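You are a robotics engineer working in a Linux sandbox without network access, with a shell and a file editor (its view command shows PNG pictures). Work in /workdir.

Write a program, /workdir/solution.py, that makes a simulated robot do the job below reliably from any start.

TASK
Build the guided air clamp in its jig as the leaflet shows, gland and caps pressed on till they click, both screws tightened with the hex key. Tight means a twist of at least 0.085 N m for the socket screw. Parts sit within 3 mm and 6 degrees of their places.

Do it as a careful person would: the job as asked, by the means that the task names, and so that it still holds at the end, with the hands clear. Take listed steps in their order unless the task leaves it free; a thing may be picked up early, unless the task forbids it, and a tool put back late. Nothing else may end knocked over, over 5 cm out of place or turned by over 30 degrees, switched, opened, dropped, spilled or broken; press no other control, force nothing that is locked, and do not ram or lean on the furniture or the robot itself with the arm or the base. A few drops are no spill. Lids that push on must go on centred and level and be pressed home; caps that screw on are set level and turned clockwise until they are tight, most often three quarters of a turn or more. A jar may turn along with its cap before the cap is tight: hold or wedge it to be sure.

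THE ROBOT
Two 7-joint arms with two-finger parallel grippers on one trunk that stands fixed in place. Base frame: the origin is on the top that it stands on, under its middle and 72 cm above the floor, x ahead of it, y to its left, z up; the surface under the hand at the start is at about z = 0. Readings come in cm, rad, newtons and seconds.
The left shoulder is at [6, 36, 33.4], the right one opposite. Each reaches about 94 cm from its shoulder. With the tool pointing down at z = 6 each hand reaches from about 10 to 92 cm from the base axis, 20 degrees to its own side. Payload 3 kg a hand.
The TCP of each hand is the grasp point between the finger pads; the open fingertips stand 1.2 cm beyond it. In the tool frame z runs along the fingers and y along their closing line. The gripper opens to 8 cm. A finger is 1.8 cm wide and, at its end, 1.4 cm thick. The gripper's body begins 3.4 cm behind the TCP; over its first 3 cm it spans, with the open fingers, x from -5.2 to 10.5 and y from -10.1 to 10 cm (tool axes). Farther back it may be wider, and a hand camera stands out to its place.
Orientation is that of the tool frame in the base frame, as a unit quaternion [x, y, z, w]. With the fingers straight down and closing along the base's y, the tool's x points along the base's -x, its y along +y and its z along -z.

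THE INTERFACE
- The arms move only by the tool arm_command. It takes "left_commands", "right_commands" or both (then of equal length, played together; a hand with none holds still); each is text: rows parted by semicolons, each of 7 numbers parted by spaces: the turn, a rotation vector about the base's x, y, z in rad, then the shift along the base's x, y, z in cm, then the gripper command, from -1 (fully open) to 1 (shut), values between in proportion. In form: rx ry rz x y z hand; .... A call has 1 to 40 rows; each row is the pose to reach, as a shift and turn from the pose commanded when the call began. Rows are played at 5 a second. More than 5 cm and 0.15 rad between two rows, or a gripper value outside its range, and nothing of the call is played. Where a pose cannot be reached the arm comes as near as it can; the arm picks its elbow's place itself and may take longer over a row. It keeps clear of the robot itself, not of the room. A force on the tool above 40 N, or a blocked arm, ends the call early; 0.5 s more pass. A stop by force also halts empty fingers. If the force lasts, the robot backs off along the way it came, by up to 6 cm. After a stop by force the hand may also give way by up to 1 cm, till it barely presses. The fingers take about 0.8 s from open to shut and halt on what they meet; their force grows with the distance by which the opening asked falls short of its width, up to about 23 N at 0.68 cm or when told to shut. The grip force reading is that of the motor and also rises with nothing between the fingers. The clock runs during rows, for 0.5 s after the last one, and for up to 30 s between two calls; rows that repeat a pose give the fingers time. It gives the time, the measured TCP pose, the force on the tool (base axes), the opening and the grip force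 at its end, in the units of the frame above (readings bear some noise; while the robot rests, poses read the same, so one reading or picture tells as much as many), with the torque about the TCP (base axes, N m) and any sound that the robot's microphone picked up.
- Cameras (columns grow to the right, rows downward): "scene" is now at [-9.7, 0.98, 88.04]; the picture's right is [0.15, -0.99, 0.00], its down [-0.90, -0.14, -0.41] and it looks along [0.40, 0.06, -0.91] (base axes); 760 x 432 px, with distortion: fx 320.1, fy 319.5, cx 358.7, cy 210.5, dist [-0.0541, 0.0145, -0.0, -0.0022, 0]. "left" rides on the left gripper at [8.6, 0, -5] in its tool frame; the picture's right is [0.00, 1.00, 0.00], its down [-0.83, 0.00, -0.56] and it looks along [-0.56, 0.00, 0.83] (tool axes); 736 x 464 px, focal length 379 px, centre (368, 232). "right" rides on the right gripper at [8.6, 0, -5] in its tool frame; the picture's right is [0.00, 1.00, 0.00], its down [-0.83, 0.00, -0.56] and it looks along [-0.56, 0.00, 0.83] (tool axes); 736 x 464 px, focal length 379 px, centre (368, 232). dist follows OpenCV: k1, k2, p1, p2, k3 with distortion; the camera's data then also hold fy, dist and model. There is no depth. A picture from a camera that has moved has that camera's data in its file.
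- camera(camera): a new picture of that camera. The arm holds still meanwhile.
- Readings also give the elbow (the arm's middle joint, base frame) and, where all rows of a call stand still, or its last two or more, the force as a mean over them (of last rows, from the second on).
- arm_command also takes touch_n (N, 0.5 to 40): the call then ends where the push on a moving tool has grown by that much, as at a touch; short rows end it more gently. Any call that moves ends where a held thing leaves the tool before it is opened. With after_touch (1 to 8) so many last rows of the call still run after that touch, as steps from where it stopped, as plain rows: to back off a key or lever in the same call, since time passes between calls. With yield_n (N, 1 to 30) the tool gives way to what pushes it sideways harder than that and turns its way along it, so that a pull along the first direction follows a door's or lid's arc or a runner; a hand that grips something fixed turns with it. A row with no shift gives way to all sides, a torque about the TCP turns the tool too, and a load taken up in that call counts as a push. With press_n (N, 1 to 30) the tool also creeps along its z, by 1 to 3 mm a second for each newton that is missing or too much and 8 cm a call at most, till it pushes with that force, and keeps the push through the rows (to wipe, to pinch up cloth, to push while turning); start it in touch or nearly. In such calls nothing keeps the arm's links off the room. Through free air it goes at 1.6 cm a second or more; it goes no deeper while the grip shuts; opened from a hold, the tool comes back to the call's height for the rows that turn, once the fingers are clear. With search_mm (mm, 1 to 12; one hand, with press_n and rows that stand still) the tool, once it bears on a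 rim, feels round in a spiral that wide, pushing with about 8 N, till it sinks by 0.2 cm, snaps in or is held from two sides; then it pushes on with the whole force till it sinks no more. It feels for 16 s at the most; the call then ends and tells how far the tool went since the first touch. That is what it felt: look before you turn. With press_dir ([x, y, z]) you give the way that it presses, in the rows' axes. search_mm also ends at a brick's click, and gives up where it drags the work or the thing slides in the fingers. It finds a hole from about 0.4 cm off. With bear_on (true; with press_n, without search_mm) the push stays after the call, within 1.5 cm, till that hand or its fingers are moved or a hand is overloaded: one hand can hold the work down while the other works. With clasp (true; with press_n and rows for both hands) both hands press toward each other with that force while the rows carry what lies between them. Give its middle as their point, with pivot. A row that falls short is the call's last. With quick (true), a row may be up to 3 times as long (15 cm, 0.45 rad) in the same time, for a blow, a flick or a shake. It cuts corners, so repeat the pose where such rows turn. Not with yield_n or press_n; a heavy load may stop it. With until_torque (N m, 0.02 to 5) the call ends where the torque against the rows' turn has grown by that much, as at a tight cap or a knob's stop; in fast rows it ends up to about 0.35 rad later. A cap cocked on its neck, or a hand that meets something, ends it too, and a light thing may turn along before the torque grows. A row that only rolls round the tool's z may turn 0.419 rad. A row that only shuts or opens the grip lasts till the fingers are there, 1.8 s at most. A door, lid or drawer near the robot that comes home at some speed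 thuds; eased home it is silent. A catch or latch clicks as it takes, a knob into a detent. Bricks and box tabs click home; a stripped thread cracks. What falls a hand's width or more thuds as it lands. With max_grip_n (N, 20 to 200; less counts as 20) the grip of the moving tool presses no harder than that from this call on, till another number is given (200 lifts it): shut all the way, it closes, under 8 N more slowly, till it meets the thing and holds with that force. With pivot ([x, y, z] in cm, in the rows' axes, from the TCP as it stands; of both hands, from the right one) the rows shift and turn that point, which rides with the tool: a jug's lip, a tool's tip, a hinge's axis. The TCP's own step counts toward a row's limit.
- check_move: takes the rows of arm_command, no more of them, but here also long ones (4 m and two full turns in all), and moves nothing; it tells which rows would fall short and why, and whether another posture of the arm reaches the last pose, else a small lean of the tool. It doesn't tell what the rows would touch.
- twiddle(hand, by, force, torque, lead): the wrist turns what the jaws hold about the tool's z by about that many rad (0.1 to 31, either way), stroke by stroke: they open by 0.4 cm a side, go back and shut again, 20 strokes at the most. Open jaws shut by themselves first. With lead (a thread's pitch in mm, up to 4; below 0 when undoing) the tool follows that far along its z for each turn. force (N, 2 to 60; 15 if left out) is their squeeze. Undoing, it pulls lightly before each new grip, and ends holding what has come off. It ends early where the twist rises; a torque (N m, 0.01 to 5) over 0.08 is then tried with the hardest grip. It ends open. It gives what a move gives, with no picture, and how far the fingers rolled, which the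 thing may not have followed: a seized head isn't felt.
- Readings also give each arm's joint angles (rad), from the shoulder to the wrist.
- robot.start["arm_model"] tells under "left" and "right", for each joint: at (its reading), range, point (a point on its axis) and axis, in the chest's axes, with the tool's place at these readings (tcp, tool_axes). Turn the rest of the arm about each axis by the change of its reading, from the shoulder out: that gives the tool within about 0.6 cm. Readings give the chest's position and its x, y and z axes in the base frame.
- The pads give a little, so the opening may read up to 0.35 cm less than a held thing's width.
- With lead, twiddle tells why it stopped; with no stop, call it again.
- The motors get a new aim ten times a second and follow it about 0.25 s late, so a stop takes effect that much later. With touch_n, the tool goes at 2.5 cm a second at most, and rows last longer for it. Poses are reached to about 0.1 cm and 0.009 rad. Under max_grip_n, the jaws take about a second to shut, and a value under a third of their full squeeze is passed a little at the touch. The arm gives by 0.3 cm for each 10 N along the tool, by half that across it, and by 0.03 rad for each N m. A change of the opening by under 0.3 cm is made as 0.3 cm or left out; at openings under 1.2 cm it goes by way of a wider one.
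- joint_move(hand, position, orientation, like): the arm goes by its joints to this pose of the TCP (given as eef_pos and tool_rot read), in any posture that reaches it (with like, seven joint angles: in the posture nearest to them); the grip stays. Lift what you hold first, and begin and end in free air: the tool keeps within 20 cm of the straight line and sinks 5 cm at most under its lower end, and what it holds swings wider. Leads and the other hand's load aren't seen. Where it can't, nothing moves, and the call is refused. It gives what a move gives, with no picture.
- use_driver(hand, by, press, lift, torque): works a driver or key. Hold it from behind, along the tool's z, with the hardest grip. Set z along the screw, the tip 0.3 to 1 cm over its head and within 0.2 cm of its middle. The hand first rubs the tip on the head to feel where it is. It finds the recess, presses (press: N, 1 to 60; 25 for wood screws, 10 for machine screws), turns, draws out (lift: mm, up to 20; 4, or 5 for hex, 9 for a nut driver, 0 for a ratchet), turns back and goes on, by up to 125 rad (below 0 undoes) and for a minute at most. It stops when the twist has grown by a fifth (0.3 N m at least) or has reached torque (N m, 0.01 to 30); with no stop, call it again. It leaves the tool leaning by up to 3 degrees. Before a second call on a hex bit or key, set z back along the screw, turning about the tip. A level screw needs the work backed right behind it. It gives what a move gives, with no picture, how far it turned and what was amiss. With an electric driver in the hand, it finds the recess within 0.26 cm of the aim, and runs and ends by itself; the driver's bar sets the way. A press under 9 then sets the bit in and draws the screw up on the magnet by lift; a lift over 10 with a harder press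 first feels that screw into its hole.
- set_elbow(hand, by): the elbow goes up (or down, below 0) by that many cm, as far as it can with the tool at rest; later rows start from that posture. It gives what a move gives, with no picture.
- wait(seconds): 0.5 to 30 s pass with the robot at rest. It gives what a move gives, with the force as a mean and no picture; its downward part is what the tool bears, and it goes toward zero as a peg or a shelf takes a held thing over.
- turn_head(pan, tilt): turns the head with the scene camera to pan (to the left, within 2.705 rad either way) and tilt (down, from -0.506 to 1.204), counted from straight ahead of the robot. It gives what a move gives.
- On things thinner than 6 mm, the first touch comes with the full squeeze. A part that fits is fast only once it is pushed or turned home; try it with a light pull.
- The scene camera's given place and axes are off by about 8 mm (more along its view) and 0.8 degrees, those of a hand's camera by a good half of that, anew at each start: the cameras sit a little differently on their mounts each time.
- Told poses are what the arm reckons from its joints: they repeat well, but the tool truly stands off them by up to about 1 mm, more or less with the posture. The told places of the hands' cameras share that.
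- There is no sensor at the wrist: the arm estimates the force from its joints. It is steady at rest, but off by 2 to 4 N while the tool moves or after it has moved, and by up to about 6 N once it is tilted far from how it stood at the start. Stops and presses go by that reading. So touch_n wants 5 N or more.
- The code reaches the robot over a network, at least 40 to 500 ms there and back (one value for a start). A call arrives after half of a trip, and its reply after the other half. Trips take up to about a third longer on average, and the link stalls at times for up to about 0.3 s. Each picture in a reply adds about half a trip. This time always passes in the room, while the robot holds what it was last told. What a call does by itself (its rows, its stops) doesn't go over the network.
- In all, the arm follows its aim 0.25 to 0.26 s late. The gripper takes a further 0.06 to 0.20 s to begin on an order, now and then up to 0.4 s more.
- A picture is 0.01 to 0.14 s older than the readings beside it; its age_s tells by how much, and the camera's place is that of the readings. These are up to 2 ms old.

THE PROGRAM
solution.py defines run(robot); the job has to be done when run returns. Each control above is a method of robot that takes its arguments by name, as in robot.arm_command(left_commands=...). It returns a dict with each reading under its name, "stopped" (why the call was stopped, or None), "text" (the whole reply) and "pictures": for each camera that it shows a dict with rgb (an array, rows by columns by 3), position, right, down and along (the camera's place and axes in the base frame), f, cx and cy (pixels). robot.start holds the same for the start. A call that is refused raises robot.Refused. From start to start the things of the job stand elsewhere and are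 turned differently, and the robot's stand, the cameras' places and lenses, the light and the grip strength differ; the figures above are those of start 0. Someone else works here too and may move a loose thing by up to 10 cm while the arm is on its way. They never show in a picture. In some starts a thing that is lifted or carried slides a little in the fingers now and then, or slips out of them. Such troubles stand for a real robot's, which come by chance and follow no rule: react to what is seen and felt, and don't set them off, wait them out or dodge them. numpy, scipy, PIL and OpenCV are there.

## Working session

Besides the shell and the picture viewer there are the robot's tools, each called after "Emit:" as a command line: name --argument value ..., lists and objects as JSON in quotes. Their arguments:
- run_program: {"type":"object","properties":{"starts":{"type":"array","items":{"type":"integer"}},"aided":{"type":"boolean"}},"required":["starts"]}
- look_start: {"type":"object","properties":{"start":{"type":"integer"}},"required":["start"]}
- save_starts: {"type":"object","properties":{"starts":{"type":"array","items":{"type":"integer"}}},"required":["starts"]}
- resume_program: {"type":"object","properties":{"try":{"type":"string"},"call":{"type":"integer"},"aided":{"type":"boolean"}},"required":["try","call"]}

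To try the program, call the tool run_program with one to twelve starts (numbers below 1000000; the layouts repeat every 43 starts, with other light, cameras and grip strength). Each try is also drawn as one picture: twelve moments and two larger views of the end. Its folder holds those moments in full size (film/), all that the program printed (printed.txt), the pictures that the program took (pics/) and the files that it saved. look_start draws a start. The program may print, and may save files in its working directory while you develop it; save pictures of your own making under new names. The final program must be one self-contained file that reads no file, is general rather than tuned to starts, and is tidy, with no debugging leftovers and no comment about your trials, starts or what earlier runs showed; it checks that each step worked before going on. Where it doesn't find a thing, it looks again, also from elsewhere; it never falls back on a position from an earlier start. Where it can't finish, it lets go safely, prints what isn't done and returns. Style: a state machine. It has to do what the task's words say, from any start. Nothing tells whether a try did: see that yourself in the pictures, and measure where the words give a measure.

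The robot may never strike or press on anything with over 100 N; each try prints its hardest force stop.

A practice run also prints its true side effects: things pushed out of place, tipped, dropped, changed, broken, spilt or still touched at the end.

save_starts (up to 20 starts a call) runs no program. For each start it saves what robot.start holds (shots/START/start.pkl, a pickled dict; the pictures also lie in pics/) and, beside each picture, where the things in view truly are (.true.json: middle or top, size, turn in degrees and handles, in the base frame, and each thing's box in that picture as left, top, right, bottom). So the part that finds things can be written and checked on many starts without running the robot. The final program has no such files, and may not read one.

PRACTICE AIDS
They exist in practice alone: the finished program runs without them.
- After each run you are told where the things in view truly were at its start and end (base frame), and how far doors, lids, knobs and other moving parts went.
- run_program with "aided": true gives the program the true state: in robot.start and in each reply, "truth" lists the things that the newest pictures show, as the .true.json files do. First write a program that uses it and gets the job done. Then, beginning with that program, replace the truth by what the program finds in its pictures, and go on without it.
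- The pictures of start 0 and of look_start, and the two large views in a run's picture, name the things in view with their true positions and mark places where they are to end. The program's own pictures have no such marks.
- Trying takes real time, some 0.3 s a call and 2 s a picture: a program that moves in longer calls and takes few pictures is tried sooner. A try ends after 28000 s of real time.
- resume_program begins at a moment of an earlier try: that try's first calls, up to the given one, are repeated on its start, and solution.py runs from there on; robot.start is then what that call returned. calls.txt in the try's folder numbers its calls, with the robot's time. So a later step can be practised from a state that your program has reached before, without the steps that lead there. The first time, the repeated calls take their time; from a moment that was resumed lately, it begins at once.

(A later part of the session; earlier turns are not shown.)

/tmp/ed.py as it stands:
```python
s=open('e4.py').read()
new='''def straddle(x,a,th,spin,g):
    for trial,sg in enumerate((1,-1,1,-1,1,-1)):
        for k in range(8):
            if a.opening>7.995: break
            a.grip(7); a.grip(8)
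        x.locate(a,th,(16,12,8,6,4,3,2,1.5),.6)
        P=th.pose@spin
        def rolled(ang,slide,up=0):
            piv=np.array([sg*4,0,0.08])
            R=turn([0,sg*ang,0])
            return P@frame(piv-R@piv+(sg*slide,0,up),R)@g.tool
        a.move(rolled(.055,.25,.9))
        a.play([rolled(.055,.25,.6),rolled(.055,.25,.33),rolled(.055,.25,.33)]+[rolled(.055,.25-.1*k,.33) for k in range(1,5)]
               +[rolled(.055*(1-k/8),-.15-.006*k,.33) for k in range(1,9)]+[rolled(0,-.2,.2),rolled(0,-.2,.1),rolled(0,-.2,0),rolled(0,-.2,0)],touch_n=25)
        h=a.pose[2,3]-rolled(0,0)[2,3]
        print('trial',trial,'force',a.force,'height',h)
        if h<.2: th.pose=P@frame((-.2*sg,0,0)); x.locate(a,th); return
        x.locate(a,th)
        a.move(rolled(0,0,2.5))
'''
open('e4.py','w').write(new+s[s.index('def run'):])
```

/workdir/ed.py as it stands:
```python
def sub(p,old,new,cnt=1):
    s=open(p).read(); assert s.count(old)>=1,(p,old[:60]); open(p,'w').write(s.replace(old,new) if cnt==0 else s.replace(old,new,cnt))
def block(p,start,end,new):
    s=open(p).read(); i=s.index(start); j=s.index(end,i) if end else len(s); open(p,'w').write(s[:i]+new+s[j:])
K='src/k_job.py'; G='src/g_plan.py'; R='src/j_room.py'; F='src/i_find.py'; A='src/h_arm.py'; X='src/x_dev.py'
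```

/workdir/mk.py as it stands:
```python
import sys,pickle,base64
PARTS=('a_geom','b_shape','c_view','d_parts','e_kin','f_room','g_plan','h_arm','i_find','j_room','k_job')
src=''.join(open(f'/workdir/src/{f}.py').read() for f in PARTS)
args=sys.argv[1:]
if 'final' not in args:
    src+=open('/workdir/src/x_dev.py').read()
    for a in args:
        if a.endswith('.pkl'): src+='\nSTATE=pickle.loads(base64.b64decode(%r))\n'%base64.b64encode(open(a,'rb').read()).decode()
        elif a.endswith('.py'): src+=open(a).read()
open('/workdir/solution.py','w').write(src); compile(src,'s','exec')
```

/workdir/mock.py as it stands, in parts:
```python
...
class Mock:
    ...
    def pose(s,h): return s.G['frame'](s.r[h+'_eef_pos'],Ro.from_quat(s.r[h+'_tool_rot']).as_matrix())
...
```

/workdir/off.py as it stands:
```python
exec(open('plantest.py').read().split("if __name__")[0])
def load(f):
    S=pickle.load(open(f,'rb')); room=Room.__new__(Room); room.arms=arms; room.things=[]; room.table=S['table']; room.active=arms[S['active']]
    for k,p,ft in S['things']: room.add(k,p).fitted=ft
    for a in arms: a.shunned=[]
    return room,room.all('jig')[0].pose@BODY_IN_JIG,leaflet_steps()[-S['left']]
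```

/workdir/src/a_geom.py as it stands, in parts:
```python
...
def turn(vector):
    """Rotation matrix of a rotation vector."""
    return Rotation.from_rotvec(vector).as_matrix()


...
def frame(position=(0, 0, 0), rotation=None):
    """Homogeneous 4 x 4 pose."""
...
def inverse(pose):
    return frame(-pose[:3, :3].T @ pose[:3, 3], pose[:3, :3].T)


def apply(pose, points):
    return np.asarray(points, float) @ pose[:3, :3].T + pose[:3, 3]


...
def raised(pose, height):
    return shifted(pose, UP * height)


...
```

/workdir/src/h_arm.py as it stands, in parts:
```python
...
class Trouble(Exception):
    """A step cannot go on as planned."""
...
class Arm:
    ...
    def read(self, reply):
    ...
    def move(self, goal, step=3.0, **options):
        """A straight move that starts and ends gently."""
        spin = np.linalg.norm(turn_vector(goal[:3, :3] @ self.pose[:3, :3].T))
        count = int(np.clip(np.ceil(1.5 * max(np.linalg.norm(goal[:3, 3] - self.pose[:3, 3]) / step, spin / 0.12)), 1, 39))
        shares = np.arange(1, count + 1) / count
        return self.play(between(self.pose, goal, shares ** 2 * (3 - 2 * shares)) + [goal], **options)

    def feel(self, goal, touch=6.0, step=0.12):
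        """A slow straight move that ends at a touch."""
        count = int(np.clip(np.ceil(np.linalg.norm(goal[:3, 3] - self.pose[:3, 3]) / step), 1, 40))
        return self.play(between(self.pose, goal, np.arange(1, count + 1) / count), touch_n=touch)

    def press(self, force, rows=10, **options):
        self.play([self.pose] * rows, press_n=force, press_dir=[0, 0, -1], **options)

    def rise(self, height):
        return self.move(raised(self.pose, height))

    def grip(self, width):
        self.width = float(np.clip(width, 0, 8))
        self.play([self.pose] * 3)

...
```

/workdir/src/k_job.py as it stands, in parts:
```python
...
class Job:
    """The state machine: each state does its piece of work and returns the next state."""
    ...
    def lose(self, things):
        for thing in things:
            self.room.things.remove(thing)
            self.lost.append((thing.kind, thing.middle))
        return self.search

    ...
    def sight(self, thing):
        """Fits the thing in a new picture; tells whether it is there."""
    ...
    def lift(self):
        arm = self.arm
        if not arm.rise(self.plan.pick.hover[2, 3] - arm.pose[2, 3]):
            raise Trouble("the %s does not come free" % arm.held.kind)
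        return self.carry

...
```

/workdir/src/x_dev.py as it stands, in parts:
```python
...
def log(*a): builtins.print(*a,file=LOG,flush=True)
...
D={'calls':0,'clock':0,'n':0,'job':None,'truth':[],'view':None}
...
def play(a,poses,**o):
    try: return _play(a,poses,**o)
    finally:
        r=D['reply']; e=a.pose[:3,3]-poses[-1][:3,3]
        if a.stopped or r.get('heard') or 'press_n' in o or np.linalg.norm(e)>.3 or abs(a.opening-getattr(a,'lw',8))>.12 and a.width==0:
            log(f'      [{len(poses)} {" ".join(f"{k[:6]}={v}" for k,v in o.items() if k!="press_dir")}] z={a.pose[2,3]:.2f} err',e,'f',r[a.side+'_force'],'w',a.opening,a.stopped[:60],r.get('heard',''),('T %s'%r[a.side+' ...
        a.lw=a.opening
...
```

```bash
cd /workdir; cat runs/048_start58/log.txt | cut -c1-200 | head -50
```

```text
choose call 0 t=0 seal
   PLAN seal left seat c3.4 tilt 20 from [ 33.2  -26.41   0.31] grip [ 0.   -0.25  1.52] w 7.97
grasp call 9 t=651 
      sight v2 [ 0.04  0.05 -0.01] [-0.  0. -0.] 0.99/196
open 7.96 side 1
      [25 touch_=30] z=2.07 err [ 0.1  -0.27  0.59] f [1.8, -5.5, 10.7] w 7.93   
  at [ 0.17 -0.71 -0.56] 7.93 [1.8, -5.5, 10.7]
  at [ 0.13 -1.24 -0.58] 7.93 [1.6, -5.0, 11.7]
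  at [ 0.11 -1.76 -0.57] 7.93 [0.8, -4.8, 11.9]
      [3 ] z=3.98 err [ 0.    0.35 -0.6 ] f [0.7, -0.4, -0.5] w 7.96   
      sight v3 [-0.24  0.12  0.  ] [-0.   0.  -0.5] 0.42/178
      sight v3 [-0.24  0.12  0.  ] [-0.   0.  -0.5] 0.42/178
open 7.96 side -1
      [25 touch_=30] z=2.08 err [-0.   -0.04  0.6 ] f [0.8, 5.0, 12.3] w 8.0   
  at [ 0.19  1.03 -0.57] 8.0 [0.8, 5.0, 12.3]
  at [ 0.16  1.57 -0.6 ] 8.0 [-0.7, 5.4, 11.5]
  at [ 0.17  2.01 -0.59] 8.0 [-2.1, 4.5, 11.2]
      [3 ] z=3.98 err [ 0.1   0.05 -0.6 ] f [0.5, 1.7, -0.6] w 7.96   
      sight v4 [-0.14 -0.11 -0.  ] [-0.   0.  -0.8] 1.00/178
open 7.96 side 1
      [25 touch_=30] z=2.05 err [-0.   -0.3   0.57] f [0.4, -3.0, 11.1] w 7.93   
  at [ 0.07 -0.73 -0.58] 7.93 [0.4, -3.0, 11.1]
  at [ 0.05 -1.23 -0.57] 7.93 [0.4, -2.9, 12.3]
  at [ 0.03 -1.73 -0.59] 7.93 [0.2, -3.1, 12.1]
      [3 ] z=3.95 err [ 0.01  0.31 -0.6 ] f [0.5, 0.1, -0.1] w 7.96   
      sight v5 [-0.13  0.2   0.  ] [-0.   0.  -0.8] 0.40/184
      sight v5 [-0.13  0.2   0.  ] [-0.   0.  -0.8] 0.40/184
open 7.96 side -1
      [25 touch_=30] z=2.06 err [-0.06 -0.03  0.58] f [-0.3, 4.4, 14.3] w 8.0   
  at [ 0.14  1.   -0.56] 8.0 [-0.3, 4.4, 14.3]
  at [ 0.12  1.51 -0.57] 8.0 [-1.9, 3.8, 13.6]
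  at [ 0.15  2.01 -0.56] 8.0 [-1.2, 4.3, 13.1]
      [3 ] z=4.02 err [ 0.06  0.07 -0.54] f [0.1, -0.1, 0.7] w 7.96   
      sight v6 [ 0.02 -0.18 -0.01] [-0.  -0.  -1.1] 1.00/186
END 722.0
```

```bash
cd /workdir && cat > x_seal.py <<'E'

def straddle(self, thing, grip):
    arm = self.arm
    def leaning(angle, slide, height):
        tip = np.array([4 * side, 0, 0.08])
        rotation = turn([0, angle * side, 0])
        return thing.pose @ frame(tip - rotation @ tip + (slide * side, 0, height), rotation) @ grip.tool
    A=0.035
    for side in SIDES_:
        arm.move(leaning(A, 0.25, 0.9))
        log('open', arm.opening, 'side', side)
        arm.play([leaning(A, 0.25, 0.65)] + [leaning(A, 0.25 - 0.1 * k, 0.42) for k in (0, 0, 1, 2, 3)]
                 + [leaning(A, -0.05 - 0.03 * k, 0.42-0.05*k) for k in range(1, 9)], touch_n=30)
        for force in (12,16,20,24,28,30,0):
            log('  at', apply(inverse(leaning(0,0,0)),arm.pose[:3,3]), 'lean %.3f'%(side*(inverse(thing.pose)@arm.pose@inverse(grip.tool))[0,2]), arm.opening, D['reply'][arm.side+'_force'],D['reply'][arm.side+'_ft_torque'])
            low=apply(arm.pose@inverse(grip.tool),[(4*side,0,.08),(-4*side,0,.08)])[:,2]; log('   tips',low)
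            if low[1] < 0.48 or not force: break
            arm.press(force,6)
        if low[1] < 0.48:
            log('IN', side, arm.opening, D['reply'][arm.side+'_grasp_force']); break
        arm.rise(2.5)
        self.sight(thing)
    raise SystemExit
Job.straddle=straddle
SIDES_=(1,-1)*2
E
python mk.py runs/045_start58/s0323.pkl x_seal.py
```

```text
(no output)
```

Emit:
resume_program --try "045_start58" --call 323 --aided true

```text
start 58: the program ran to its end; ended at 667 s after 17 calls; force stops 0; side effects: seal plate is still touched; picture: runs/049_start58/film.png
truly, at the start (base frame, cm): cylinder body middle [12.6, 17.5, 3.0], turned -58.0 degrees; piston middle [29.4, 14.7, 5.2], turned -62.0 degrees; bumper ring middle [41.4, 36.7, 0.5], turned 40.0 degrees; guide bush middle [16.9, -6.1, 1.3], turned 133.0 degrees; guide rod middle [44.0, 25.5, 5.6], turned -90.0 degrees; guide bush middle [29.2, 27.4, 1.3], turned -38.0 degrees; guide rod middle [44.0, 19.5, 5.6], turned -90.0 degrees; push plate middle [45.6, -20.6, 0.6], turned 1.0 degrees; seal plate middle [33.2, -26.4, 0.4], turned 116.0 degrees; port block middle [44.5, -42.5, 1.5], turned 112.0 degrees; rod gland middle [37.1, 17.1, 0.9], turned 176.0 degrees; lock cap middle [49.5, 1.2, 0.8], turned -77.0 degrees; lock cap middle [30.9, 7.9, 0.8], turned -26.0 degrees; lock cap middle [10.5, -17.2, 0.8], turned -42.0 degrees; socket screw middle [53.8, -20.2, 1.9], turned 9.0 degrees; socket screw middle [30.9, -9.8, 1.9], turned -7.0 degrees
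truly, at the end (base frame, cm): cylinder body middle [33.7, 0.1, 3.8], turned -90.0 degrees; guide bush middle [35.1, -2.9, 6.5], turned 113.0 degrees; push plate middle [35.0, 0.1, 10.4], turned 90.0 degrees; seal plate middle [33.1, -26.3, 0.4], turned 115.0 degrees; port block middle [44.5, -42.5, 1.5], turned 112.0 degrees; rod gland middle [35.0, 0.1, 6.9], turned 114.0 degrees; tee handle hex key middle [44.0, -27.0, 7.5], turned -90.0 degrees; leaflet middle [63.9, 5.0, 13.3], turned -87.0 degrees
```

```bash
cd /workdir; cat runs/049_start58/log.txt | grep -v "press_=" | cut -c1-200 | head -70
```

```text
choose call 0 t=0 seal
   PLAN seal left seat c3.4 tilt 20 from [ 33.2  -26.41   0.31] grip [ 0.   -0.25  1.52] w 7.97
grasp call 9 t=651 
      sight v2 [0.04 0.03 0.01] [-0.   0.  -0.1] 1.00/196
open 7.96 side 1
      [14 touch_=30] z=1.97 err [ 0.09 -0.08  0.31] f [0.8, -1.4, 7.7] w 7.96   
  at [ 0.2  -0.12 -0.43] lean 0.035 7.96 [0.8, -1.4, 7.7] [0.23, 0.07, -0.08]
   tips [0.4  0.67]
  at [ 0.18 -0.1  -0.4 ] lean 0.037 7.97 [0.4, 0.0, 11.3] [0.39, 0.14, -0.09]
   tips [0.36 0.65]
  at [ 0.16 -0.05 -0.35] lean 0.043 8.0 [0.2, 1.9, 16.9] [0.64, 0.28, -0.12]
   tips [0.27 0.62]
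  at [ 0.14 -0.04 -0.34] lean 0.045 8.0 [0.3, 0.9, 20.2] [0.74, 0.33, -0.1]
   tips [0.25 0.61]
  at [-0.06 -0.12 -0.01] lean 0.006 7.98 [-2.2, 11.4, 23.9] [-0.59, -0.24, -0.19]
   tips [0.03 0.08]
IN 1 7.98 1.4
END 666.9
```

```bash
cd /workdir && python - <<'E'
exec(open('ed.py').read())
block(K,'    def straddle(self','    def lift(self)','''    def straddle(self, thing, grip):
        """Gets the open fingers round a part as long as they are wide: one tip goes down first and nudges it along,
        then the other is pushed past its far end."""
        arm = self.arm

        def leaning(slide, height, angle=0.035):
            tip = np.array([4 * side, 0, 0.08])
            rotation = turn([0, angle * side, 0])
            return thing.pose @ frame(tip - rotation @ tip + (slide * side, 0, height), rotation) @ grip.tool

        for side in (1, -1) * 2:
            arm.move(leaning(0.25, 0.9))
            arm.play([leaning(0.25, 0.65)] + [leaning(0.25 - 0.1 * k, 0.42) for k in (0, 0, 1, 2, 3)]
                     + [leaning(-0.05 - 0.03 * k, 0.42 - 0.05 * k) for k in range(1, 9)], touch_n=25)
            for force in (0, 16, 32):
                if force:
                    arm.feel(raised(arm.pose, -2), force, 0.1)
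                if arm.pose[2, 3] < leaning(0, 0.17)[2, 3]:
                    arm.move(leaning(-0.29, 0, 0))
                    thing.pose = thing.pose @ frame((-0.29 * side, 0, 0))
                    return
            arm.move(leaning(0, 2.5, 0))
            if not self.sight(thing):
                break
        self.lose([thing])
        raise Trouble("the fingers do not go round the %s" % thing.kind)

''')
E
cat > x_seal.py <<'E'

_in=Job.insert
def insert(job):
    n=_in(job); raise SystemExit
Job.insert=insert
E
python mk.py runs/045_start58/s0323.pkl x_seal.py
```

```text
(no output)
```

Emit:
resume_program --try "045_start58" --call 323 --aided true

```text
start 58: the program ran to its end; ended at 712 s after 46 calls; force stops 1, the hardest at 40 N; side effects: seal plate is still touched; picture: runs/050_start58/film.png
truly, at the start (base frame, cm): cylinder body middle [12.6, 17.5, 3.0], turned -58.0 degrees; piston middle [29.4, 14.7, 5.2], turned -62.0 degrees; bumper ring middle [41.4, 36.7, 0.5], turned 40.0 degrees; guide bush middle [16.9, -6.1, 1.3], turned 133.0 degrees; guide rod middle [44.0, 25.5, 5.6], turned -90.0 degrees; guide bush middle [29.2, 27.4, 1.3], turned -38.0 degrees; guide rod middle [44.0, 19.5, 5.6], turned -90.0 degrees; push plate middle [45.6, -20.6, 0.6], turned 1.0 degrees; seal plate middle [33.2, -26.4, 0.4], turned 116.0 degrees; port block middle [44.5, -42.5, 1.5], turned 112.0 degrees; rod gland middle [37.1, 17.1, 0.9], turned 176.0 degrees; lock cap middle [49.5, 1.2, 0.8], turned -77.0 degrees; lock cap middle [30.9, 7.9, 0.8], turned -26.0 degrees; lock cap middle [10.5, -17.2, 0.8], turned -42.0 degrees; socket screw middle [53.8, -20.2, 1.9], turned 9.0 degrees; socket screw middle [30.9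, -9.8, 1.9], turned -7.0 degrees
truly, at the end (base frame, cm): cylinder body middle [33.7, 0.1, 3.8], turned -90.0 degrees; push plate middle [35.0, 0.1, 10.4], turned 90.0 degrees; seal plate middle [31.7, 0.0, 3.4], turned 90.0 degrees; port block middle [44.5, -42.5, 1.5], turned 112.0 degrees; rod gland middle [35.0, 0.1, 6.9], turned 114.0 degrees; lock cap middle [35.0, -2.9, 11.8], turned -123.0 degrees; lock cap middle [35.1, 3.1, 11.8], turned -25.0 degrees; lock cap middle [35.0, 0.0, 11.8], turned -1.0 degrees; socket screw middle [53.8, -20.2, 1.9], turned 9.0 degrees; socket screw middle [30.9, -9.8, 1.9], turned -7.0 degrees; tee handle hex key middle [44.0, -27.0, 7.5], turned -90.0 degrees; leaflet middle [63.9, 5.0, 13.3], turned -87.0 degrees
The seal slipped out of the fingers.
```

```bash
cd /workdir; cat runs/050_start58/log.txt | cut -c1-200 | head -70
```

```text
choose call 0 t=0 seal
   PLAN seal left seat c3.4 tilt 20 from [ 33.2  -26.41   0.31] grip [ 0.   -0.25  1.52] w 7.97
grasp call 9 t=650 
      sight v2 [ 0.01  0.06 -0.  ] [ 0.   0.  -0.1] 0.99/196
      [14 touch_=25] z=1.93 err [ 0.02 -0.12  0.28] f [1.6, -0.9, 6.1] w 7.96   
      [20 touch_=16] z=1.69 err [-0.1  -0.08  1.76] f [1.0, 0.2, 2.2] w 8.0 stopped in row 9 (left hand): the force on the tool passed i  
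      SWING left to [31.4  0.  20.5] at [34.72, -19.27, 21.89] like [ 0.97 -0.16  0.02  2.67 -0.61  0.52 -1.63] got [ 1.08  0.34  0.09  1.93 -0.51  0.9  -1.32] stopped (left hand): the held thing left
note_drop call 18 t=669 
PRINT The seal slipped out of the fingers.
back_off call 18 t=669 
search call 19 t=670 
   SEEK seal [ 34.92 -19.21   0.33] -> (array([ 33.83, -20.86,   0.31]), 'tilt', 0, 'TRUE [33.9, -20.9, 0.4] tilt 180 yaw 116.0') v6
choose call 28 t=681 seal
   PLAN seal left seat c3.2 tilt 20 from [ 33.83 -20.86   0.31] grip [-0.   -0.25  1.52] w 7.97
grasp call 31 t=684 
      sight v8 [ 0.07  0.03 -0.  ] [-0.   0.  -0.1] 0.99/196
      [14 touch_=25] z=1.96 err [ 0.07 -0.08  0.31] f [-0.4, -1.0, 5.5] w 7.96   
      [20 touch_=16] z=1.66 err [-0.04 -0.02  1.7 ] f [-0.8, -1.2, 1.3] w 8.0 stopped in row 7 (left hand): the force on the tool changed   
insert call 41 t=702 
      inspect v9 [ 0.05 -0.02  0.08] [-0.1 -0.5  0.1] 0.99/184
      measure_work v9 [0.08 0.06 0.02] [0.2 0.2 0.2] 0.77/325
      [16 touch_=6] z=4.47 err [-0.05 -0.06  0.42] f [0.5, 0.0, 2.6] w 7.92 stopped in row 15 (left hand): the force on the tool changed  
      height 0.07
END 712.0
```

```bash
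cd /workdir && grep -n "lengthwise" src/*.py | grep -v x_ | cut -c1-170; cat src/j_room.py
```

```text
src/g_plan.py:7:    def __init__(self, width, foot, top, tip, length=0.0, y=0.0, lengthwise=False, shifts=(0, -0.4, 0.4),
src/g_plan.py:10:        self.lengthwise, self.shifts, self.tilts, self.spare, self.cost = lengthwise, shifts, tilts, spare, cost
src/g_plan.py:12:        self.points = np.array([((0, y + u, z) if lengthwise else (u, y, z)) for u in along
src/g_plan.py:25:    "seal": [Site(7.97, 0, 0.66, 0.08, 2.36, lengthwise=True, shifts=(0.25,), tilts=range(20, 46, 5)),
src/g_plan.py:27:    "block": [Site(3.45, 1.8, 3, 1.92, lengthwise=True), Site(2.4, 0, 1.8, 0.4, 8, spare=True)],
src/g_plan.py:30:            Site(6.32, 12.3, 14.05, 12.25, 1.9, lengthwise=True, shifts=(0,), tilts=(0,), cost=4),
src/g_plan.py:31:            Site(0.55, 6.5, 10.4, 7.4, lengthwise=True, shifts=(), cost=4)],
src/g_plan.py:57:        closing = pose[:3, 0 if site.lengthwise else 1]


# ---------------------------------------------------------------- the room

KIT = {"key": 1, "rod rack": 1, "bush rack": 1, "screw rack": 1, "key holder": 1, "body": 1, "block": 1, "plate": 1,
       "seal": 1, "gland": 1, "piston": 1, "ring": 1, "cap": 3, "bush": 2, "screw": 2}


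def camera_at(eye, yaw, tilt):
    axes = tool_axes(yaw, tilt)
    return frame(np.asarray(eye) - axes @ CAMERA[:3, 3], axes)


def fit_edges(views, kind, pose, reaches=(8, 6, 4, 3, 2, 1.5), shift=0.4, lift=0.03, lean=None):
    """The pose at which a thing's edges fit the views, and the share of them that was found."""
    shape, standing = SHAPES[kind], abs(pose[2, 2]) > 0.97
    lean = lean or (1e-5 if standing else 0.03)
    spread = [shift, shift, lift, lean, lean, 1e-5 if standing and kind in ROUNDS else 0.06]
    middle = UP * shape.height / 2
    values, share, _ = align(lambda change: [(view, shape, nudge(pose, change, middle), view.pose) for view in views],
                             spread, reaches)
    return nudge(pose, values, middle), share


def calibrate(views, jig):
    """How a hand camera sits, where the jig is and how well that fits, from views of the jig from several sides."""
    def unpack(values):
        return frame(guess + values[:3], turn(values[3:6])), nudge(jig, np.r_[values[6:9], 0, 0, values[9]])

    def scene(values):
        mount, pose = unpack(values)
        return [(view, SHAPES["jig"], pose, view.told @ mount) for view in views]

    fits = []
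    for guess in np.vstack([np.zeros(3), 0.6 * np.eye(3)[::-1], -0.6 * np.eye(3)[::-1]]):
        values, share, _ = align(scene, [0.5] * 3 + [0.01] * 3 + [0.4, 0.4, 0.05, 0.015], (16, 12, 8, 6, 4, 3, 2, 2, 1.5, 1.5))
        fits.append((*unpack(values), share))
        if share > 0.78:
            break
    return max(fits, key=lambda fit: fit[2])


class Room:
    """What is known of the table and the things on it, and how the arms get about and look round."""

    def __init__(self, robot):
        self.robot = robot
        self.arms = [Arm(robot, side) for side in SIDES]
        self.active = self.arms[0]
        self.things = [Thing("mast", np.eye(4))] + [Thing("arm base", upright(*arm.chain.base[:2])) for arm in self.arms]
        self.table = None

    def all(self, kind):
        return [thing for thing in self.things if thing.kind == kind]

    def others(self, *left_out):
        return [thing for thing in self.things if thing not in left_out]

    def add(self, kind, pose):
        self.things.append(Thing(kind, pose))
        return self.things[-1]

    # Getting about

    def gaps(self, arm, joints):
        """Room round the arm and its load in each posture."""
        balls = [HAND[::5], [(0, y, -0.8, 2.2) for y in np.linspace(-1, 1, 3) * (arm.opening / 2 + 0.5)]]
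        if arm.held:
            balls.append(carried(arm.in_hand[None], cover(arm.held.shape.solids, 2, 0.3))[0])
        hand = carried(arm.chain.forward(joints)[0], np.vstack(balls))
        balls = np.concatenate([hand, link_balls(arm.chain, joints)], 1)
        obstacles = [thing for thing in self.others(arm.held) if thing.kind not in ROBOT]
        return np.min([clearance(balls, obstacles, 3), (balls[..., 2] - balls[..., 3]).min(1),
                       clearance(hand, self.things[:3]) + 2], 0)

    def roomy(self, arm, stops):
        """Whether the way through the postures keeps well off all things, except where it starts and ends."""
        path = np.vstack([np.linspace(start, end, 2 + int(np.abs(end - start).max() / 0.02))
                          for start, end in zip(stops, stops[1:])])
        gaps, track = self.gaps(arm, path), arm.chain.forward(path)[0][:, :3, 3]
        needs = [gaps[end] - 0.2 + 0.15 * np.linalg.norm(track - track[end], axis=1) for end in (0, -1)]
        return (gaps > np.minimum(np.minimum(*needs), 2.7)).all()

    def go(self, arm, pose, joints):
        """Takes the lowest way with room to a pose; a way that the robot refuses is left for the next one."""
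        middle = frame((36, 20 * arm.sign, 42), tool_axes(0, 0))
        for lift, detour in ((0, False), (10, False), (20, False), (20, True)):
            ends = [raised(end, np.clip(42 - end[2, 3], 0, lift)) for end in (arm.pose, pose)]
            postures = list(arm.chain.solve(ends, np.array([arm.joints, joints]), 20)[0])
            if detour:
                ends.insert(1, middle)
                postures.insert(1, arm.chain.solve([middle])[0][0])
            stops = [arm.joints] + postures + [joints]
            if not detour and not self.roomy(arm, stops):
                continue
            try:
                if ends[0][2, 3] > arm.pose[2, 3] + 1:
                    arm.move(ends[0], 4)
                for end, posture in zip(ends[1:], postures[1:]):
                    arm.glide(end, posture)
                if ends[-1][2, 3] > pose[2, 3] + 0.01:
                    arm.glide(pose, joints)
                return True
            except self.robot.Refused:
                continue
        return False

    def park(self, arm):
        pose = frame((-26, 76 * arm.sign, 46), tool_axes(2.25 * arm.sign, 0))
        if np.linalg.norm(arm.pose[:3, 3] - pose[:3, 3]) > 3 and not self.go(arm, pose, arm.chain.solve([pose])[0][0]):
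            raise Trouble("the %s arm cannot get out of the way" % arm.side)

    def travel(self, arm, pose, joints):
        for other in self.arms:
            if other is not arm:
                self.park(other)
        self.active = arm
        return self.go(arm, pose, joints)

    # Looking round

    def look_from(self, arms, poses, costs=0.0):
        """A view from the best of the tool poses that an arm can take, or None."""
        options = []
        for arm in arms if len(poses) else ():
            joints, margins = arm.chain.solve(poses)
            balls = np.concatenate([carried(np.array(poses), HAND[::5]), link_balls(arm.chain, joints)], 1)
            good = (margins > 0.15) & (self.gaps(arm, joints) > 1.5) & (clearance(balls, self.things[:3]) > 0)
            good &= balls[..., 0].min(1) > 6
            effort = costs + 0.6 * np.abs(joints - arm.joints).max(1) + 3 * (arm is not self.active)
            options += [(effort[i], arm, poses[i], joints[i]) for i in np.flatnonzero(good)]
        for _, arm, pose, joints in sorted(options, key=lambda option: option[0])[:9:3]:
            if self.travel(arm, pose, joints):
                if arm.width < 8:
                    arm.grip(8)
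                return arm.look()
        return None

    def look_at(self, point, aside=(0, 0), height=26.0):
        """A view of a point from about so high and so far aside of it, or None."""
        wish = np.r_[point[:2] + aside, height]
        shifts = [np.zeros(3)] + [turn(UP * k * np.pi / 3) @ (reach, 0, 0) for reach in (6, 13) for k in range(6)]
        poses, costs = [], []
        for shift, lift, yaw, tilt in itertools.product(shifts, (0, 9), np.arange(8) * np.pi / 4, (0.1, 0.4, 0.75)):
            pose = camera_at(wish + shift + UP * lift, yaw, tilt)
            x, y, z = apply(inverse(pose @ CAMERA), point)
            if abs(x) < 0.55 * z and -0.33 * z < y < 0.12 * z:
                poses.append(pose)
                costs.append(0.3 * (np.linalg.norm(shift) + lift))
        return self.look_from(sorted(self.arms, key=lambda arm: arm is not self.active), poses, np.array(costs))

    def screen(self, view, *left_out):
        """Tells the view what may hide a thing."""
        view.screens = [(thing.shape.solids, thing.pose) for thing in self.others(*left_out) if thing.shape.height < 15
                        and np.linalg.norm(thing.pose[:2, 3] - left_out[0].pose[:2, 3]) < 14]
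        return view

    def finder(self, kind, views, *left_out):
        return Finder(kind, views, self.others(*left_out), self.table)

    def overview(self, height):
        views = []
        for arm in self.arms:
            for x, y, yaw, tilt in ((44, 14, 0, 30), (44, 50, 0, 30), (24, 54, 40, 38), (18, 12, -40, 30)):
                pose = camera_at((x, y * arm.sign, height), np.radians(yaw * arm.sign), np.radians(tilt))
                if self.travel(arm, pose, arm.chain.solve([pose])[0][0]):
                    views.append(arm.look())
        return views

    def views_of_jig(self, arm, jig):
        bearing = np.arctan2(*(jig.middle - arm.chain.base)[1::-1])
        views = []
        for yaw, tilt, x, y in ((0, 35, 0, 7), (0, 5, 0, -6), (60, 35, -3, -7), (-70, 30, 3, 6), (-150, 35, 0, -5), (-150, 5, 0, 6)):
            poses, costs = [], []
            for more, height in itertools.product((0, -20, 20, -45, 45, -80, 80), (19, 25)):
                heading = bearing + np.radians(yaw * arm.sign + more)
                camera = frame(UP * height, tool_axes(heading, np.radians(tilt))) @ CAMERA
                aim = jig.middle + turn(UP * heading) @ (x, y, 0)
                poses.append(camera_at(aim + camera[:3, 2] * (camera[2, 3] - aim[2]) / camera[2, 2], heading, np.radians(tilt)))
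                costs.append(abs(more) / 10 + (height - 19) / 2)
            views.append(self.look_from([arm], poses, np.array(costs)))
        return [view for view in views if view]

    def matches(self, finder, point, reach=np.inf):
        """Matches for a thing that may lie any way on the table or on a thing near a point, or stand in a rack."""
        if finder.kind not in ROLLS:
            return distinct(finder.search(near=point, reach=reach))
        near = [thing for thing in self.things if thing.standing and thing.shape.height < 10
                and np.hypot(*(thing.middle - point)[:2]) < thing.shape.radius + 20]
        tops = {round(thing.pose[2, 3] + centre[2] + half[2], 1) for thing in near
                for _, centre, half in thing.shape.solids if half[0] > 1.1}
        held = [(finder.score(pose), pose) for pose in in_holes(finder.kind, self.things)
                if np.hypot(*(pose[:3, 3] - point)[:2]) < reach]
        return distinct(finder.search(ROLLS[finder.kind], sorted(tops | {0.0}), point, reach) + held)

    def examine(self, kind, point):
        """The pose of a thing near a point, from three close views; None if it is not there."""
        bearing = np.arctan2(*((36, 0) - point[:2])[::-1])
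        views = [self.look_at(point, turn(UP * (bearing + angle))[:2, 0] * 9) for angle in (-2, 0, 2)]
        views = [view for view in views if view]
        return self.identify(kind, views, point) if views else None

    def identify(self, kind, views, point):
        finder = self.finder(kind, views)
        matches = [match for match in self.matches(finder, point, 12) if match[0] > 0.25][:10]
        leans = [None] * len(matches)
        if kind in ROLLS:
            matches += [finder.climb(pose, 0.5, range(6)) for _, pose in matches[:3]]
            leans += [0.06] * 3
        results = []
        for (score, pose), lean in zip(matches, leans):
            for view in views:
                self.screen(view, Thing(kind, pose))
            pose, share = fit_edges(views, kind, pose, (5, 4, 3, 2, 1.5), 0.2, 0.2 if lean else 0.03, lean)
            score = finder.score(pose)
            if score > 0.4 and score + share > 0.95:
                results.append((score + share - 0.12 * bool(lean), pose))
        return max(results, key=lambda result: result[0])[1] if results else None

    def seek(self, kind, near, views=(), looks=24):
        """Looks for a thing, first near a point and then wherever the table has been seen least."""
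        outline = self.table[:, :2].astype(np.float32)
        spots = np.array([(x, y, 0.0) for x in range(-2, 72, 4) for y in range(-90, 91, 4)
                          if cv2.pointPolygonTest(outline, (x, y), False) > 0])
        spots = spots[clearance(np.c_[spots, np.zeros(len(spots))][:, None], self.things) > -1.5]
        seen, checked, views = np.linalg.norm(spots - near, axis=1) / 40, [], list(views)
        for _ in range(looks):
            if not views:
                target = spots[seen.argmin()]
                seen[np.linalg.norm(spots - target, axis=1) < 7] += 1
                views = [view for view in [self.look_at(target, height=34)] if view]
            for view in views:
                pixels = view.project(spots)
                shown = np.flatnonzero(view.inside(pixels, 30))
                columns, rows = pixels[shown].astype(int).T
                seen[shown[unexplained(view, self.things, self.table)[rows, columns] != UNSEEN]] += 0.7
            for score, pose in self.matches(self.finder(kind, views), near)[:4]:
                point = Thing(kind, pose).middle
                if score > 0.33 and all(np.hypot(*(point - other)[:2]) > 4 for other in checked):
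                    checked.append(point)
                    pose = self.examine(kind, point)
                    if pose is not None:
                        return self.add(kind, pose)
            views = []
        return None

    def take_stock(self, views):
        """Enters the things that the views show clearly; returns the kinds that are left."""
        missing = [kind for kind, count in KIT.items() for _ in range(count - len(self.all(kind)))]
        for least in (0.75, 0.62, 0.55):
            for kind in list(missing):
                matches = self.finder(kind, views).search(levels=(SOCKET,) if kind == "key" else (0.0,))
                if not matches or matches[0][0] < least:
                    continue
                score, pose = matches[0]
                rivals = [other for other in set(missing) if other != kind and PAINTS[other][0] == PAINTS[kind][0]]
                if all(match[0] < score for other in rivals if other != "key"
                       for match in self.finder(other, views).search(near=pose[:3, 3], reach=3)):
                    missing.remove(kind)
                    self.settle(self.add(kind, pose), views)
        return missing

    def settle(self, thing, views):
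        """Fits a thing's edges in the views that show most of it; the body's outline does not tell its front."""
        def shown(view):
            distance = np.linalg.norm(view.pose[:3, 3] - thing.middle)
            return trace(self.screen(view, thing), thing.shape, thing.pose)[2].sum() / distance ** 0.5

        views = sorted(views, key=shown)[-3:]
        starts = [thing.pose]
        if thing.kind == "body":
            finder = self.finder("body", views, thing)
            starts += [finder.climb(spun(thing.pose, k * np.pi / 2), 0.7, (0, 1, 5))[1] for k in (1, 2, 3)]
        pose, share = max((fit_edges(views, thing.kind, start, (5, 4, 3, 2), 0.25) for start in starts), key=lambda fit: fit[1])
        if share > 0.5 or thing.kind == "body":
            thing.pose = pose

    def gone(self, view, things):
        """The loose things in whose place the view shows the bare table."""
        result = []
        for thing in things:
            if not (thing.kind == "rod" and thing.standing) and view.inside(view.project(thing.middle), 20):
                hulls = painted(thing.kind, thing.pose)
                labels = colours(view)[fill(view.size, outlines(view, hulls, thing.pose))]
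                if np.count_nonzero(labels == TABLE) > 0.7 * labels.size:
                    result.append(thing)
        return result
```

```bash
cd /workdir && cat t3.py x_drop.py; cat src/i_find.py
```

```text
import sys
exec(open('off.py').read())
for f in sys.argv[1:]:
    room,B,step=load('runs/'+f); P=Planner(room); W=[t for t in room.all(step.kind) if not t.fitted]; t0=time.time(); out=[]
    for k in range(5):
        p=P.toward(W,B@step.seat)
        if not p: out.append('NONE picks %d'%len(P.picks(W[0],True))); break
        out.append(f"{p.arm.side} c{p.cost:.1f} tilt {np.degrees(np.arcsin(p.pick.tool[2,0])):.0f}>{np.degrees(np.arcsin(p.place.tool[2,0])):.0f} z{p.place.part[2,2]:.2f} {'seat' if p.seated else p.place.part[:2,3].round()}")
        if p.seated: break
        p.thing.pose=p.place.part
    print(f,step.kind,round(time.time()-t0),out)

DROPS=['body','piston','ring','gland','bush','rod','plate','cap','seal','block','screw','key']
RNG=np.random.default_rng(int(time.time()*1000)%100000)
_lift=Job.lift
def lift(job):
    arm=job.arm; thing=arm.held
    if thing.kind in DROPS and (thing.standing or thing.kind!='key'):
        DROPS.remove(thing.kind); full=job.plan.pick.hover[2,3]-arm.pose[2,3]
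        if RNG.random()<.7: arm.rise(min(full,RNG.uniform(6,16))); how='lift'
        else:
            arm.rise(full); d=(job.plan.place.hover-arm.pose)[:3,3]; d*=min(RNG.uniform(.2,.85),15/np.linalg.norm(d)); arm.move(shifted(arm.pose,d)); how='way'
        log('PRINT DROP',thing.kind,how,arm.load[:3,3])
        arm.held=None; arm.grip(min(8,arm.opening+1.2)); arm.grip(arm.width); arm.held=thing
        raise Dropped('test')
    return _lift(job)
lift.__name__='lift'; Job.lift=lift
_give=Job.give_up
def give_up(job):
    _give(job); kind=job.step.kind
    if kind in('body','key'): return None
    job.steps.pop(0); job.lost=[]
    return job.choose
give_up.__name__='give_up'; Job.give_up=give_up


# ---------------------------------------------------------- finding things

UNSEEN, TABLE, GREY, CREAM, BLUE, GREEN, RED, ORANGE, BRONZE, YELLOW = range(10)
# Logarithms of red over green and of blue over green, counted from the table's.
HUES = [(TABLE, 0, 0), (TABLE, 0.04, -0.1), (GREY, -0.17, 0.21), (GREY, -0.09, 0.12), (CREAM, -0.12, 0.055),
        (CREAM, -0.09, 0.015), (BLUE, -0.55, 0.62), (GREEN, -0.7, -0.38), (RED, 0.75, 0.08), (ORANGE, 0.42, -0.4),
        (ORANGE, 0.54, -0.7), (BRONZE, 0.1, -0.42), (BRONZE, 0.25, -0.65), (YELLOW, 0.02, -1.0)]
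PAINTS = {"jig": [BLUE], "body": [GREY], "block": [GREY, BLUE], "plate": [RED], "seal": [GREEN], "gland": [GREY],
          "piston": [GREY], "ring": [ORANGE], "cap": [YELLOW], "bush": [BRONZE], "screw": [GREY], "rod": [GREY],
          "key": [ORANGE], "leaflet": [GREY, CREAM], "rod rack": [CREAM], "bush rack": [CREAM], "screw rack": [CREAM],
          "key holder": [CREAM]}


def colours(view):
    """The colour class of each pixel."""
    if view.labels is not None:
        return view.labels
    logs = np.log(view.smooth + 6)
    values = np.dstack([logs[..., 0] - logs[..., 1], logs[..., 2] - logs[..., 1], logs.mean(2)])
    sample = values[::4, ::4].reshape(-1, 3)
    brown = (np.abs(sample[:, :2] - (0.19, -0.2)) < 0.12).all(1)
    values -= np.median(sample[brown], 0) if brown.sum() > 200 else (0.19, -0.2, np.median(sample[:, 2]))
    gaps = [(values[..., 0] - a) ** 2 + (values[..., 1] - b) ** 2 for _, a, b in HUES]
    labels = np.array([hue[0] for hue in HUES], np.uint8)[np.argmin(gaps, 0)]
    labels[(values[..., 2] < -0.75) & np.isin(labels, (TABLE, CREAM))] = GREY
    view.labels = labels
    return labels


def outlines(view, corner_sets, pose):
    """The polygon that each convex solid covers in the picture."""
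    polygons = []
    to_camera = inverse(view.pose) @ pose
    for corners in corner_sets:
        local = apply(to_camera, corners)
        ahead = local[:, 2] > 2
        if ahead.any() and not ahead.all():
            front, back = local[ahead][:, None], local[~ahead][None]
            cuts = front + (back - front) * (front[..., 2:] - 2) / (front[..., 2:] - back[..., 2:])
            local = np.vstack([local[ahead], cuts.reshape(-1, 3)])
        if ahead.any():
            pixels = local[:, :2] / local[:, 2:] * view.focal + view.centre
            polygons.append(cv2.convexHull(pixels.astype(np.float32))[:, 0])
    return polygons


def fill(size, polygons, origin=(0, 0), grow=0):
    mask = np.zeros(tuple(size[::-1]), np.uint8)
    for polygon in polygons:
        points = np.round((polygon - origin) * 8).astype(np.int32)
        cv2.fillConvexPoly(mask, points, 1, cv2.LINE_8, 3)
        if grow:
            cv2.polylines(mask, [points], True, 1, 2 * grow, cv2.LINE_8, 3)
    return mask.view(bool)


def table_outline(views):
    """The corners of the largest stretch of table that the views show."""
    grid = np.stack(np.meshgrid(np.arange(-20, 100, 0.5), np.arange(-100, 100, 0.5), 0.0), -1)[:, :, 0]
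    brown = np.zeros(grid.shape[:2], np.uint8)
    for view in views:
        brown |= cv2.remap(colours(view), view.project(grid).astype(np.float32), None, cv2.INTER_NEAREST) == TABLE
    _, parts, stats, _ = cv2.connectedComponentsWithStats(cv2.morphologyEx(brown, cv2.MORPH_OPEN, np.ones((7, 7), np.uint8)))
    points = grid[parts == 1 + stats[1:, cv2.CC_STAT_AREA].argmax()]
    return points[cv2.convexHull(points[:, :2].astype(np.float32), returnPoints=False)[:, 0]]


def unexplained(view, things, table):
    """The view's colour classes on the table, without the fingers and the known things."""
    labels = colours(view) * fill(view.size, outlines(view, [table], np.eye(4)))
    fingers = [solid_corners(solid) for solid in finger_solids(view.opening)]
    fingers += [solid_corners(box(0, side * (view.opening / 2 + 2.2), 2.4, 2.6, -5, -2)) for side in (-1, 1)]
    labels[fill(view.size, outlines(view, fingers, view.tool), grow=8)] = UNSEEN
    for thing in things:
        small = thing.shape.height < 15 and thing.kind in PAINTS
        mask = fill(view.size, outlines(view, thing.shape.hulls, thing.pose), grow=3 if small else 6)
        if small:
            paints = PAINTS[thing.kind]
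            blends = [GREY, CREAM] + [colour for colour in (ORANGE, BRONZE) if paints[0] >= RED]
            mask[mask] = np.isin(labels[mask], paints + blends)
            if paints == [CREAM]:
                top = fill(view.size, outlines(view, [thing.shape.corners[0][1::2]], thing.pose))
                bores = fill(view.size, outlines(view, [rim for rim, _ in thing.shape.marks], thing.pose), grow=2)
                mask &= ~top | bores | (labels != GREY)
        labels[mask] = UNSEEN
    return labels


def painted(kind, pose):
    """The solids that show a thing's colour; chrome mirrors the table, save for what faces up."""
    hulls = SHAPES[kind].hulls
    if kind in ("piston", "rod") and pose[2, 2] < 0.7:
        return [hull * (0.8, 0.8, 1) if hull[:, 0].max() < 1 else hull for hull in hulls]
    if kind == "rod":
        return [hull[:16] for hull in hulls]
    return hulls[:2] if kind == "key" else hulls[:1] if kind == "piston" or PAINTS[kind] == [CREAM] else hulls


def painted_middle(kind, pose):
    hulls = painted(kind, pose)
    return np.average([hull.mean(0) for hull in hulls], 0, [np.sort(np.ptp(hull, axis=0))[1:].prod() for hull in hulls])


class Finder:
    """Matches the silhouette of one kind of thing with the pixels of its colour in some views."""

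    def __init__(self, kind, views, things, table):
        self.kind, self.shape, self.things, self.layers = kind, SHAPES[kind], things, []
        for view in views:
            labels = unexplained(view, things, table)
            own = np.isin(labels, PAINTS[kind]).view(np.uint8)
            own = cv2.morphologyEx(own, cv2.MORPH_OPEN, np.ones((3, 3), np.uint8)).view(bool)
            against = labels == TABLE if kind == "leaflet" else labels != UNSEEN
            self.layers.append((view, own, own | against))
        self.total = sum(np.count_nonzero(own) for _, own, _ in self.layers) + 1

    def tally(self, pose):
        """Pixels of its colour in the silhouette, pixels seen there, those just outside, and its area."""
        counts = np.zeros(4)
        for view, own, seen in self.layers:
            polygons = outlines(view, painted(self.kind, pose), pose)
            if not polygons:
                continue
            grow = max(2, round(0.6 * view.focal / np.linalg.norm(view.pose[:3, 3] - pose[:3, 3])))
            points = np.vstack(polygons)
            low = np.clip(points.min(0) - grow, 0, view.size).astype(int)
            high = np.clip(points.max(0) + grow + 2, 0, view.size).astype(int)
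            if (high > low).all():
                window = np.s_[low[1]:high[1], low[0]:high[0]]
                inner, outer = fill(high - low, polygons, low), fill(high - low, polygons, low, grow)
                hits = np.count_nonzero(own[window] & inner)
                counts[:3] += hits, np.count_nonzero(seen[window] & inner), np.count_nonzero(own[window] & outer) - hits
                counts[3] = max(counts[3], cv2.contourArea(max(polygons, key=cv2.contourArea)))
        return counts

    def score(self, pose):
        hits, seen, outside, area = self.tally(pose)
        if self.kind == "leaflet":
            return hits / (3 * (seen - hits) + self.total)
        return hits / (max(seen, 0.7 * area) + outside + 10)

    def climb(self, pose, step, freedoms):
        """The best match near a pose; freedoms 0 to 2 are shifts along, across and up, 3 to 5 turns about those ways."""
        best, middle = self.score(pose), painted_middle(self.kind, pose)
        lever = max(self.shape.radius, self.shape.height / 2 * (pose[2, 2] < 0.7), 1.5)
        heading = turn(UP * yaw_of(pose)).T
        moves = np.kron(np.diag([1, 1 / lever]), heading)[list(freedoms)]
        while step > 0.08 and best > 0:
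            before = best
            for move in np.vstack([moves, -moves]):
                trial = nudge(pose, move * step, middle)
                score = self.score(trial)
                if score > best:
                    best, pose = score, trial
            if best == before:
                step /= 2
        return best, pose

    def rays(self):
        """Views and pixels at the middles of patches of the thing's colour."""
        for view, own, _ in self.layers:
            scale = view.focal / view.pose[2, 3]
            girth = min(self.shape.solids[0][2][:2]) * scale
            count, _, stats, middles = cv2.connectedComponentsWithStats(own.view(np.uint8))
            for area, middle in zip(stats[1:, cv2.CC_STAT_AREA], middles[1:]):
                if 0.6 * girth ** 2 < area < 25 * (scale * max(self.shape.radius, self.shape.height / 2)) ** 2:
                    yield view, middle

    def search(self, rolls=(0,), levels=(0,), near=None, reach=25):
        """Matches (score, pose) all over the views, the best first."""
        found, rays = [], list(self.rays())
        for roll in rolls:
            rest = resting(self.kind, roll)
            centre = apply(rest, painted_middle(self.kind, rest))
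            turns = self.kind not in ROUNDS or roll % 180 != 0
            yaws = np.arange(0, np.pi * (1 + (self.kind == "body" or roll % 180 != 0)), np.pi / 8) if turns else [0]
            starts, seeds = [], []
            for view, pixel in rays:
                for level in levels:
                    seed = view.on_level(pixel, level + centre[2])
                    if seed[0] > -3 and (near is None or np.hypot(*(seed - near)[:2]) < reach) \
                            and (len(levels) == 1 or abs(floor_at(seed, self.things) - level) < 0.2) \
                            and all(np.linalg.norm(seed - other) > 0.7 for other in seeds):
                        seeds.append(seed)
                        poses = [upright(*seed[:2], level, yaw) @ shifted(rest, -centre * (1, 1, 0)) for yaw in yaws]
                        starts += sorted(((self.score(pose), pose) for pose in poses), key=lambda match: -match[0])[:4]
            starts.sort(key=lambda match: -match[0])
            found += [self.climb(pose, 0.7, (0, 1, 5)[:2 + turns]) for _, pose in starts[:12]]
        return sorted(found, key=lambda match: -match[0])


def in_holes(kind, things):
    """Poses of a part that stands or leans in one of the racks' holes."""
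    girth = min(2 * half[0] for _, centre, half in SHAPES[kind].solids if centre[2] < half[2] + 0.1)
    for thing in (thing for thing in things if PAINTS.get(thing.kind) == [CREAM]):
        for rim, _ in thing.shape.marks:
            (x, y, top), play = rim.mean(0), np.ptp(rim[:, 0]) - girth
            lean = 1.2 * np.arctan2(play, top - SOCKET) * (play > 0.3)
            for yaw in np.arange(0, 2 * np.pi, np.pi / 8 if lean or kind == "key" else 7) if play > 0 else ():
                yield thing.pose @ upright(x, y, SOCKET, yaw) @ frame(np.array([0, 0.8, 0.3]) * lean, turn([lean, 0, 0]))


def distinct(matches):
    """The matches, the best first, without those that repeat a better one."""
    kept = []
    for score, pose in sorted(matches, key=lambda match: -match[0]):
        if all(np.abs(pose[:3, 2:] - other[:3, 2:]).max() > 0.25 for _, other in kept):
            kept.append((score, pose))
    return kept


def find_leaflet(views, things, table):
    """The leaflet is by far the largest pale thing on the table; it faces the robot."""
    finder = Finder("leaflet", views, things, table)
    starts = [upright(x, y, 0, -np.pi / 2) for x in range(40, 80, 6) for y in range(-40, 41, 10)]
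    return finder.climb(max(starts, key=finder.score), 3.0, (0, 1, 5))
```

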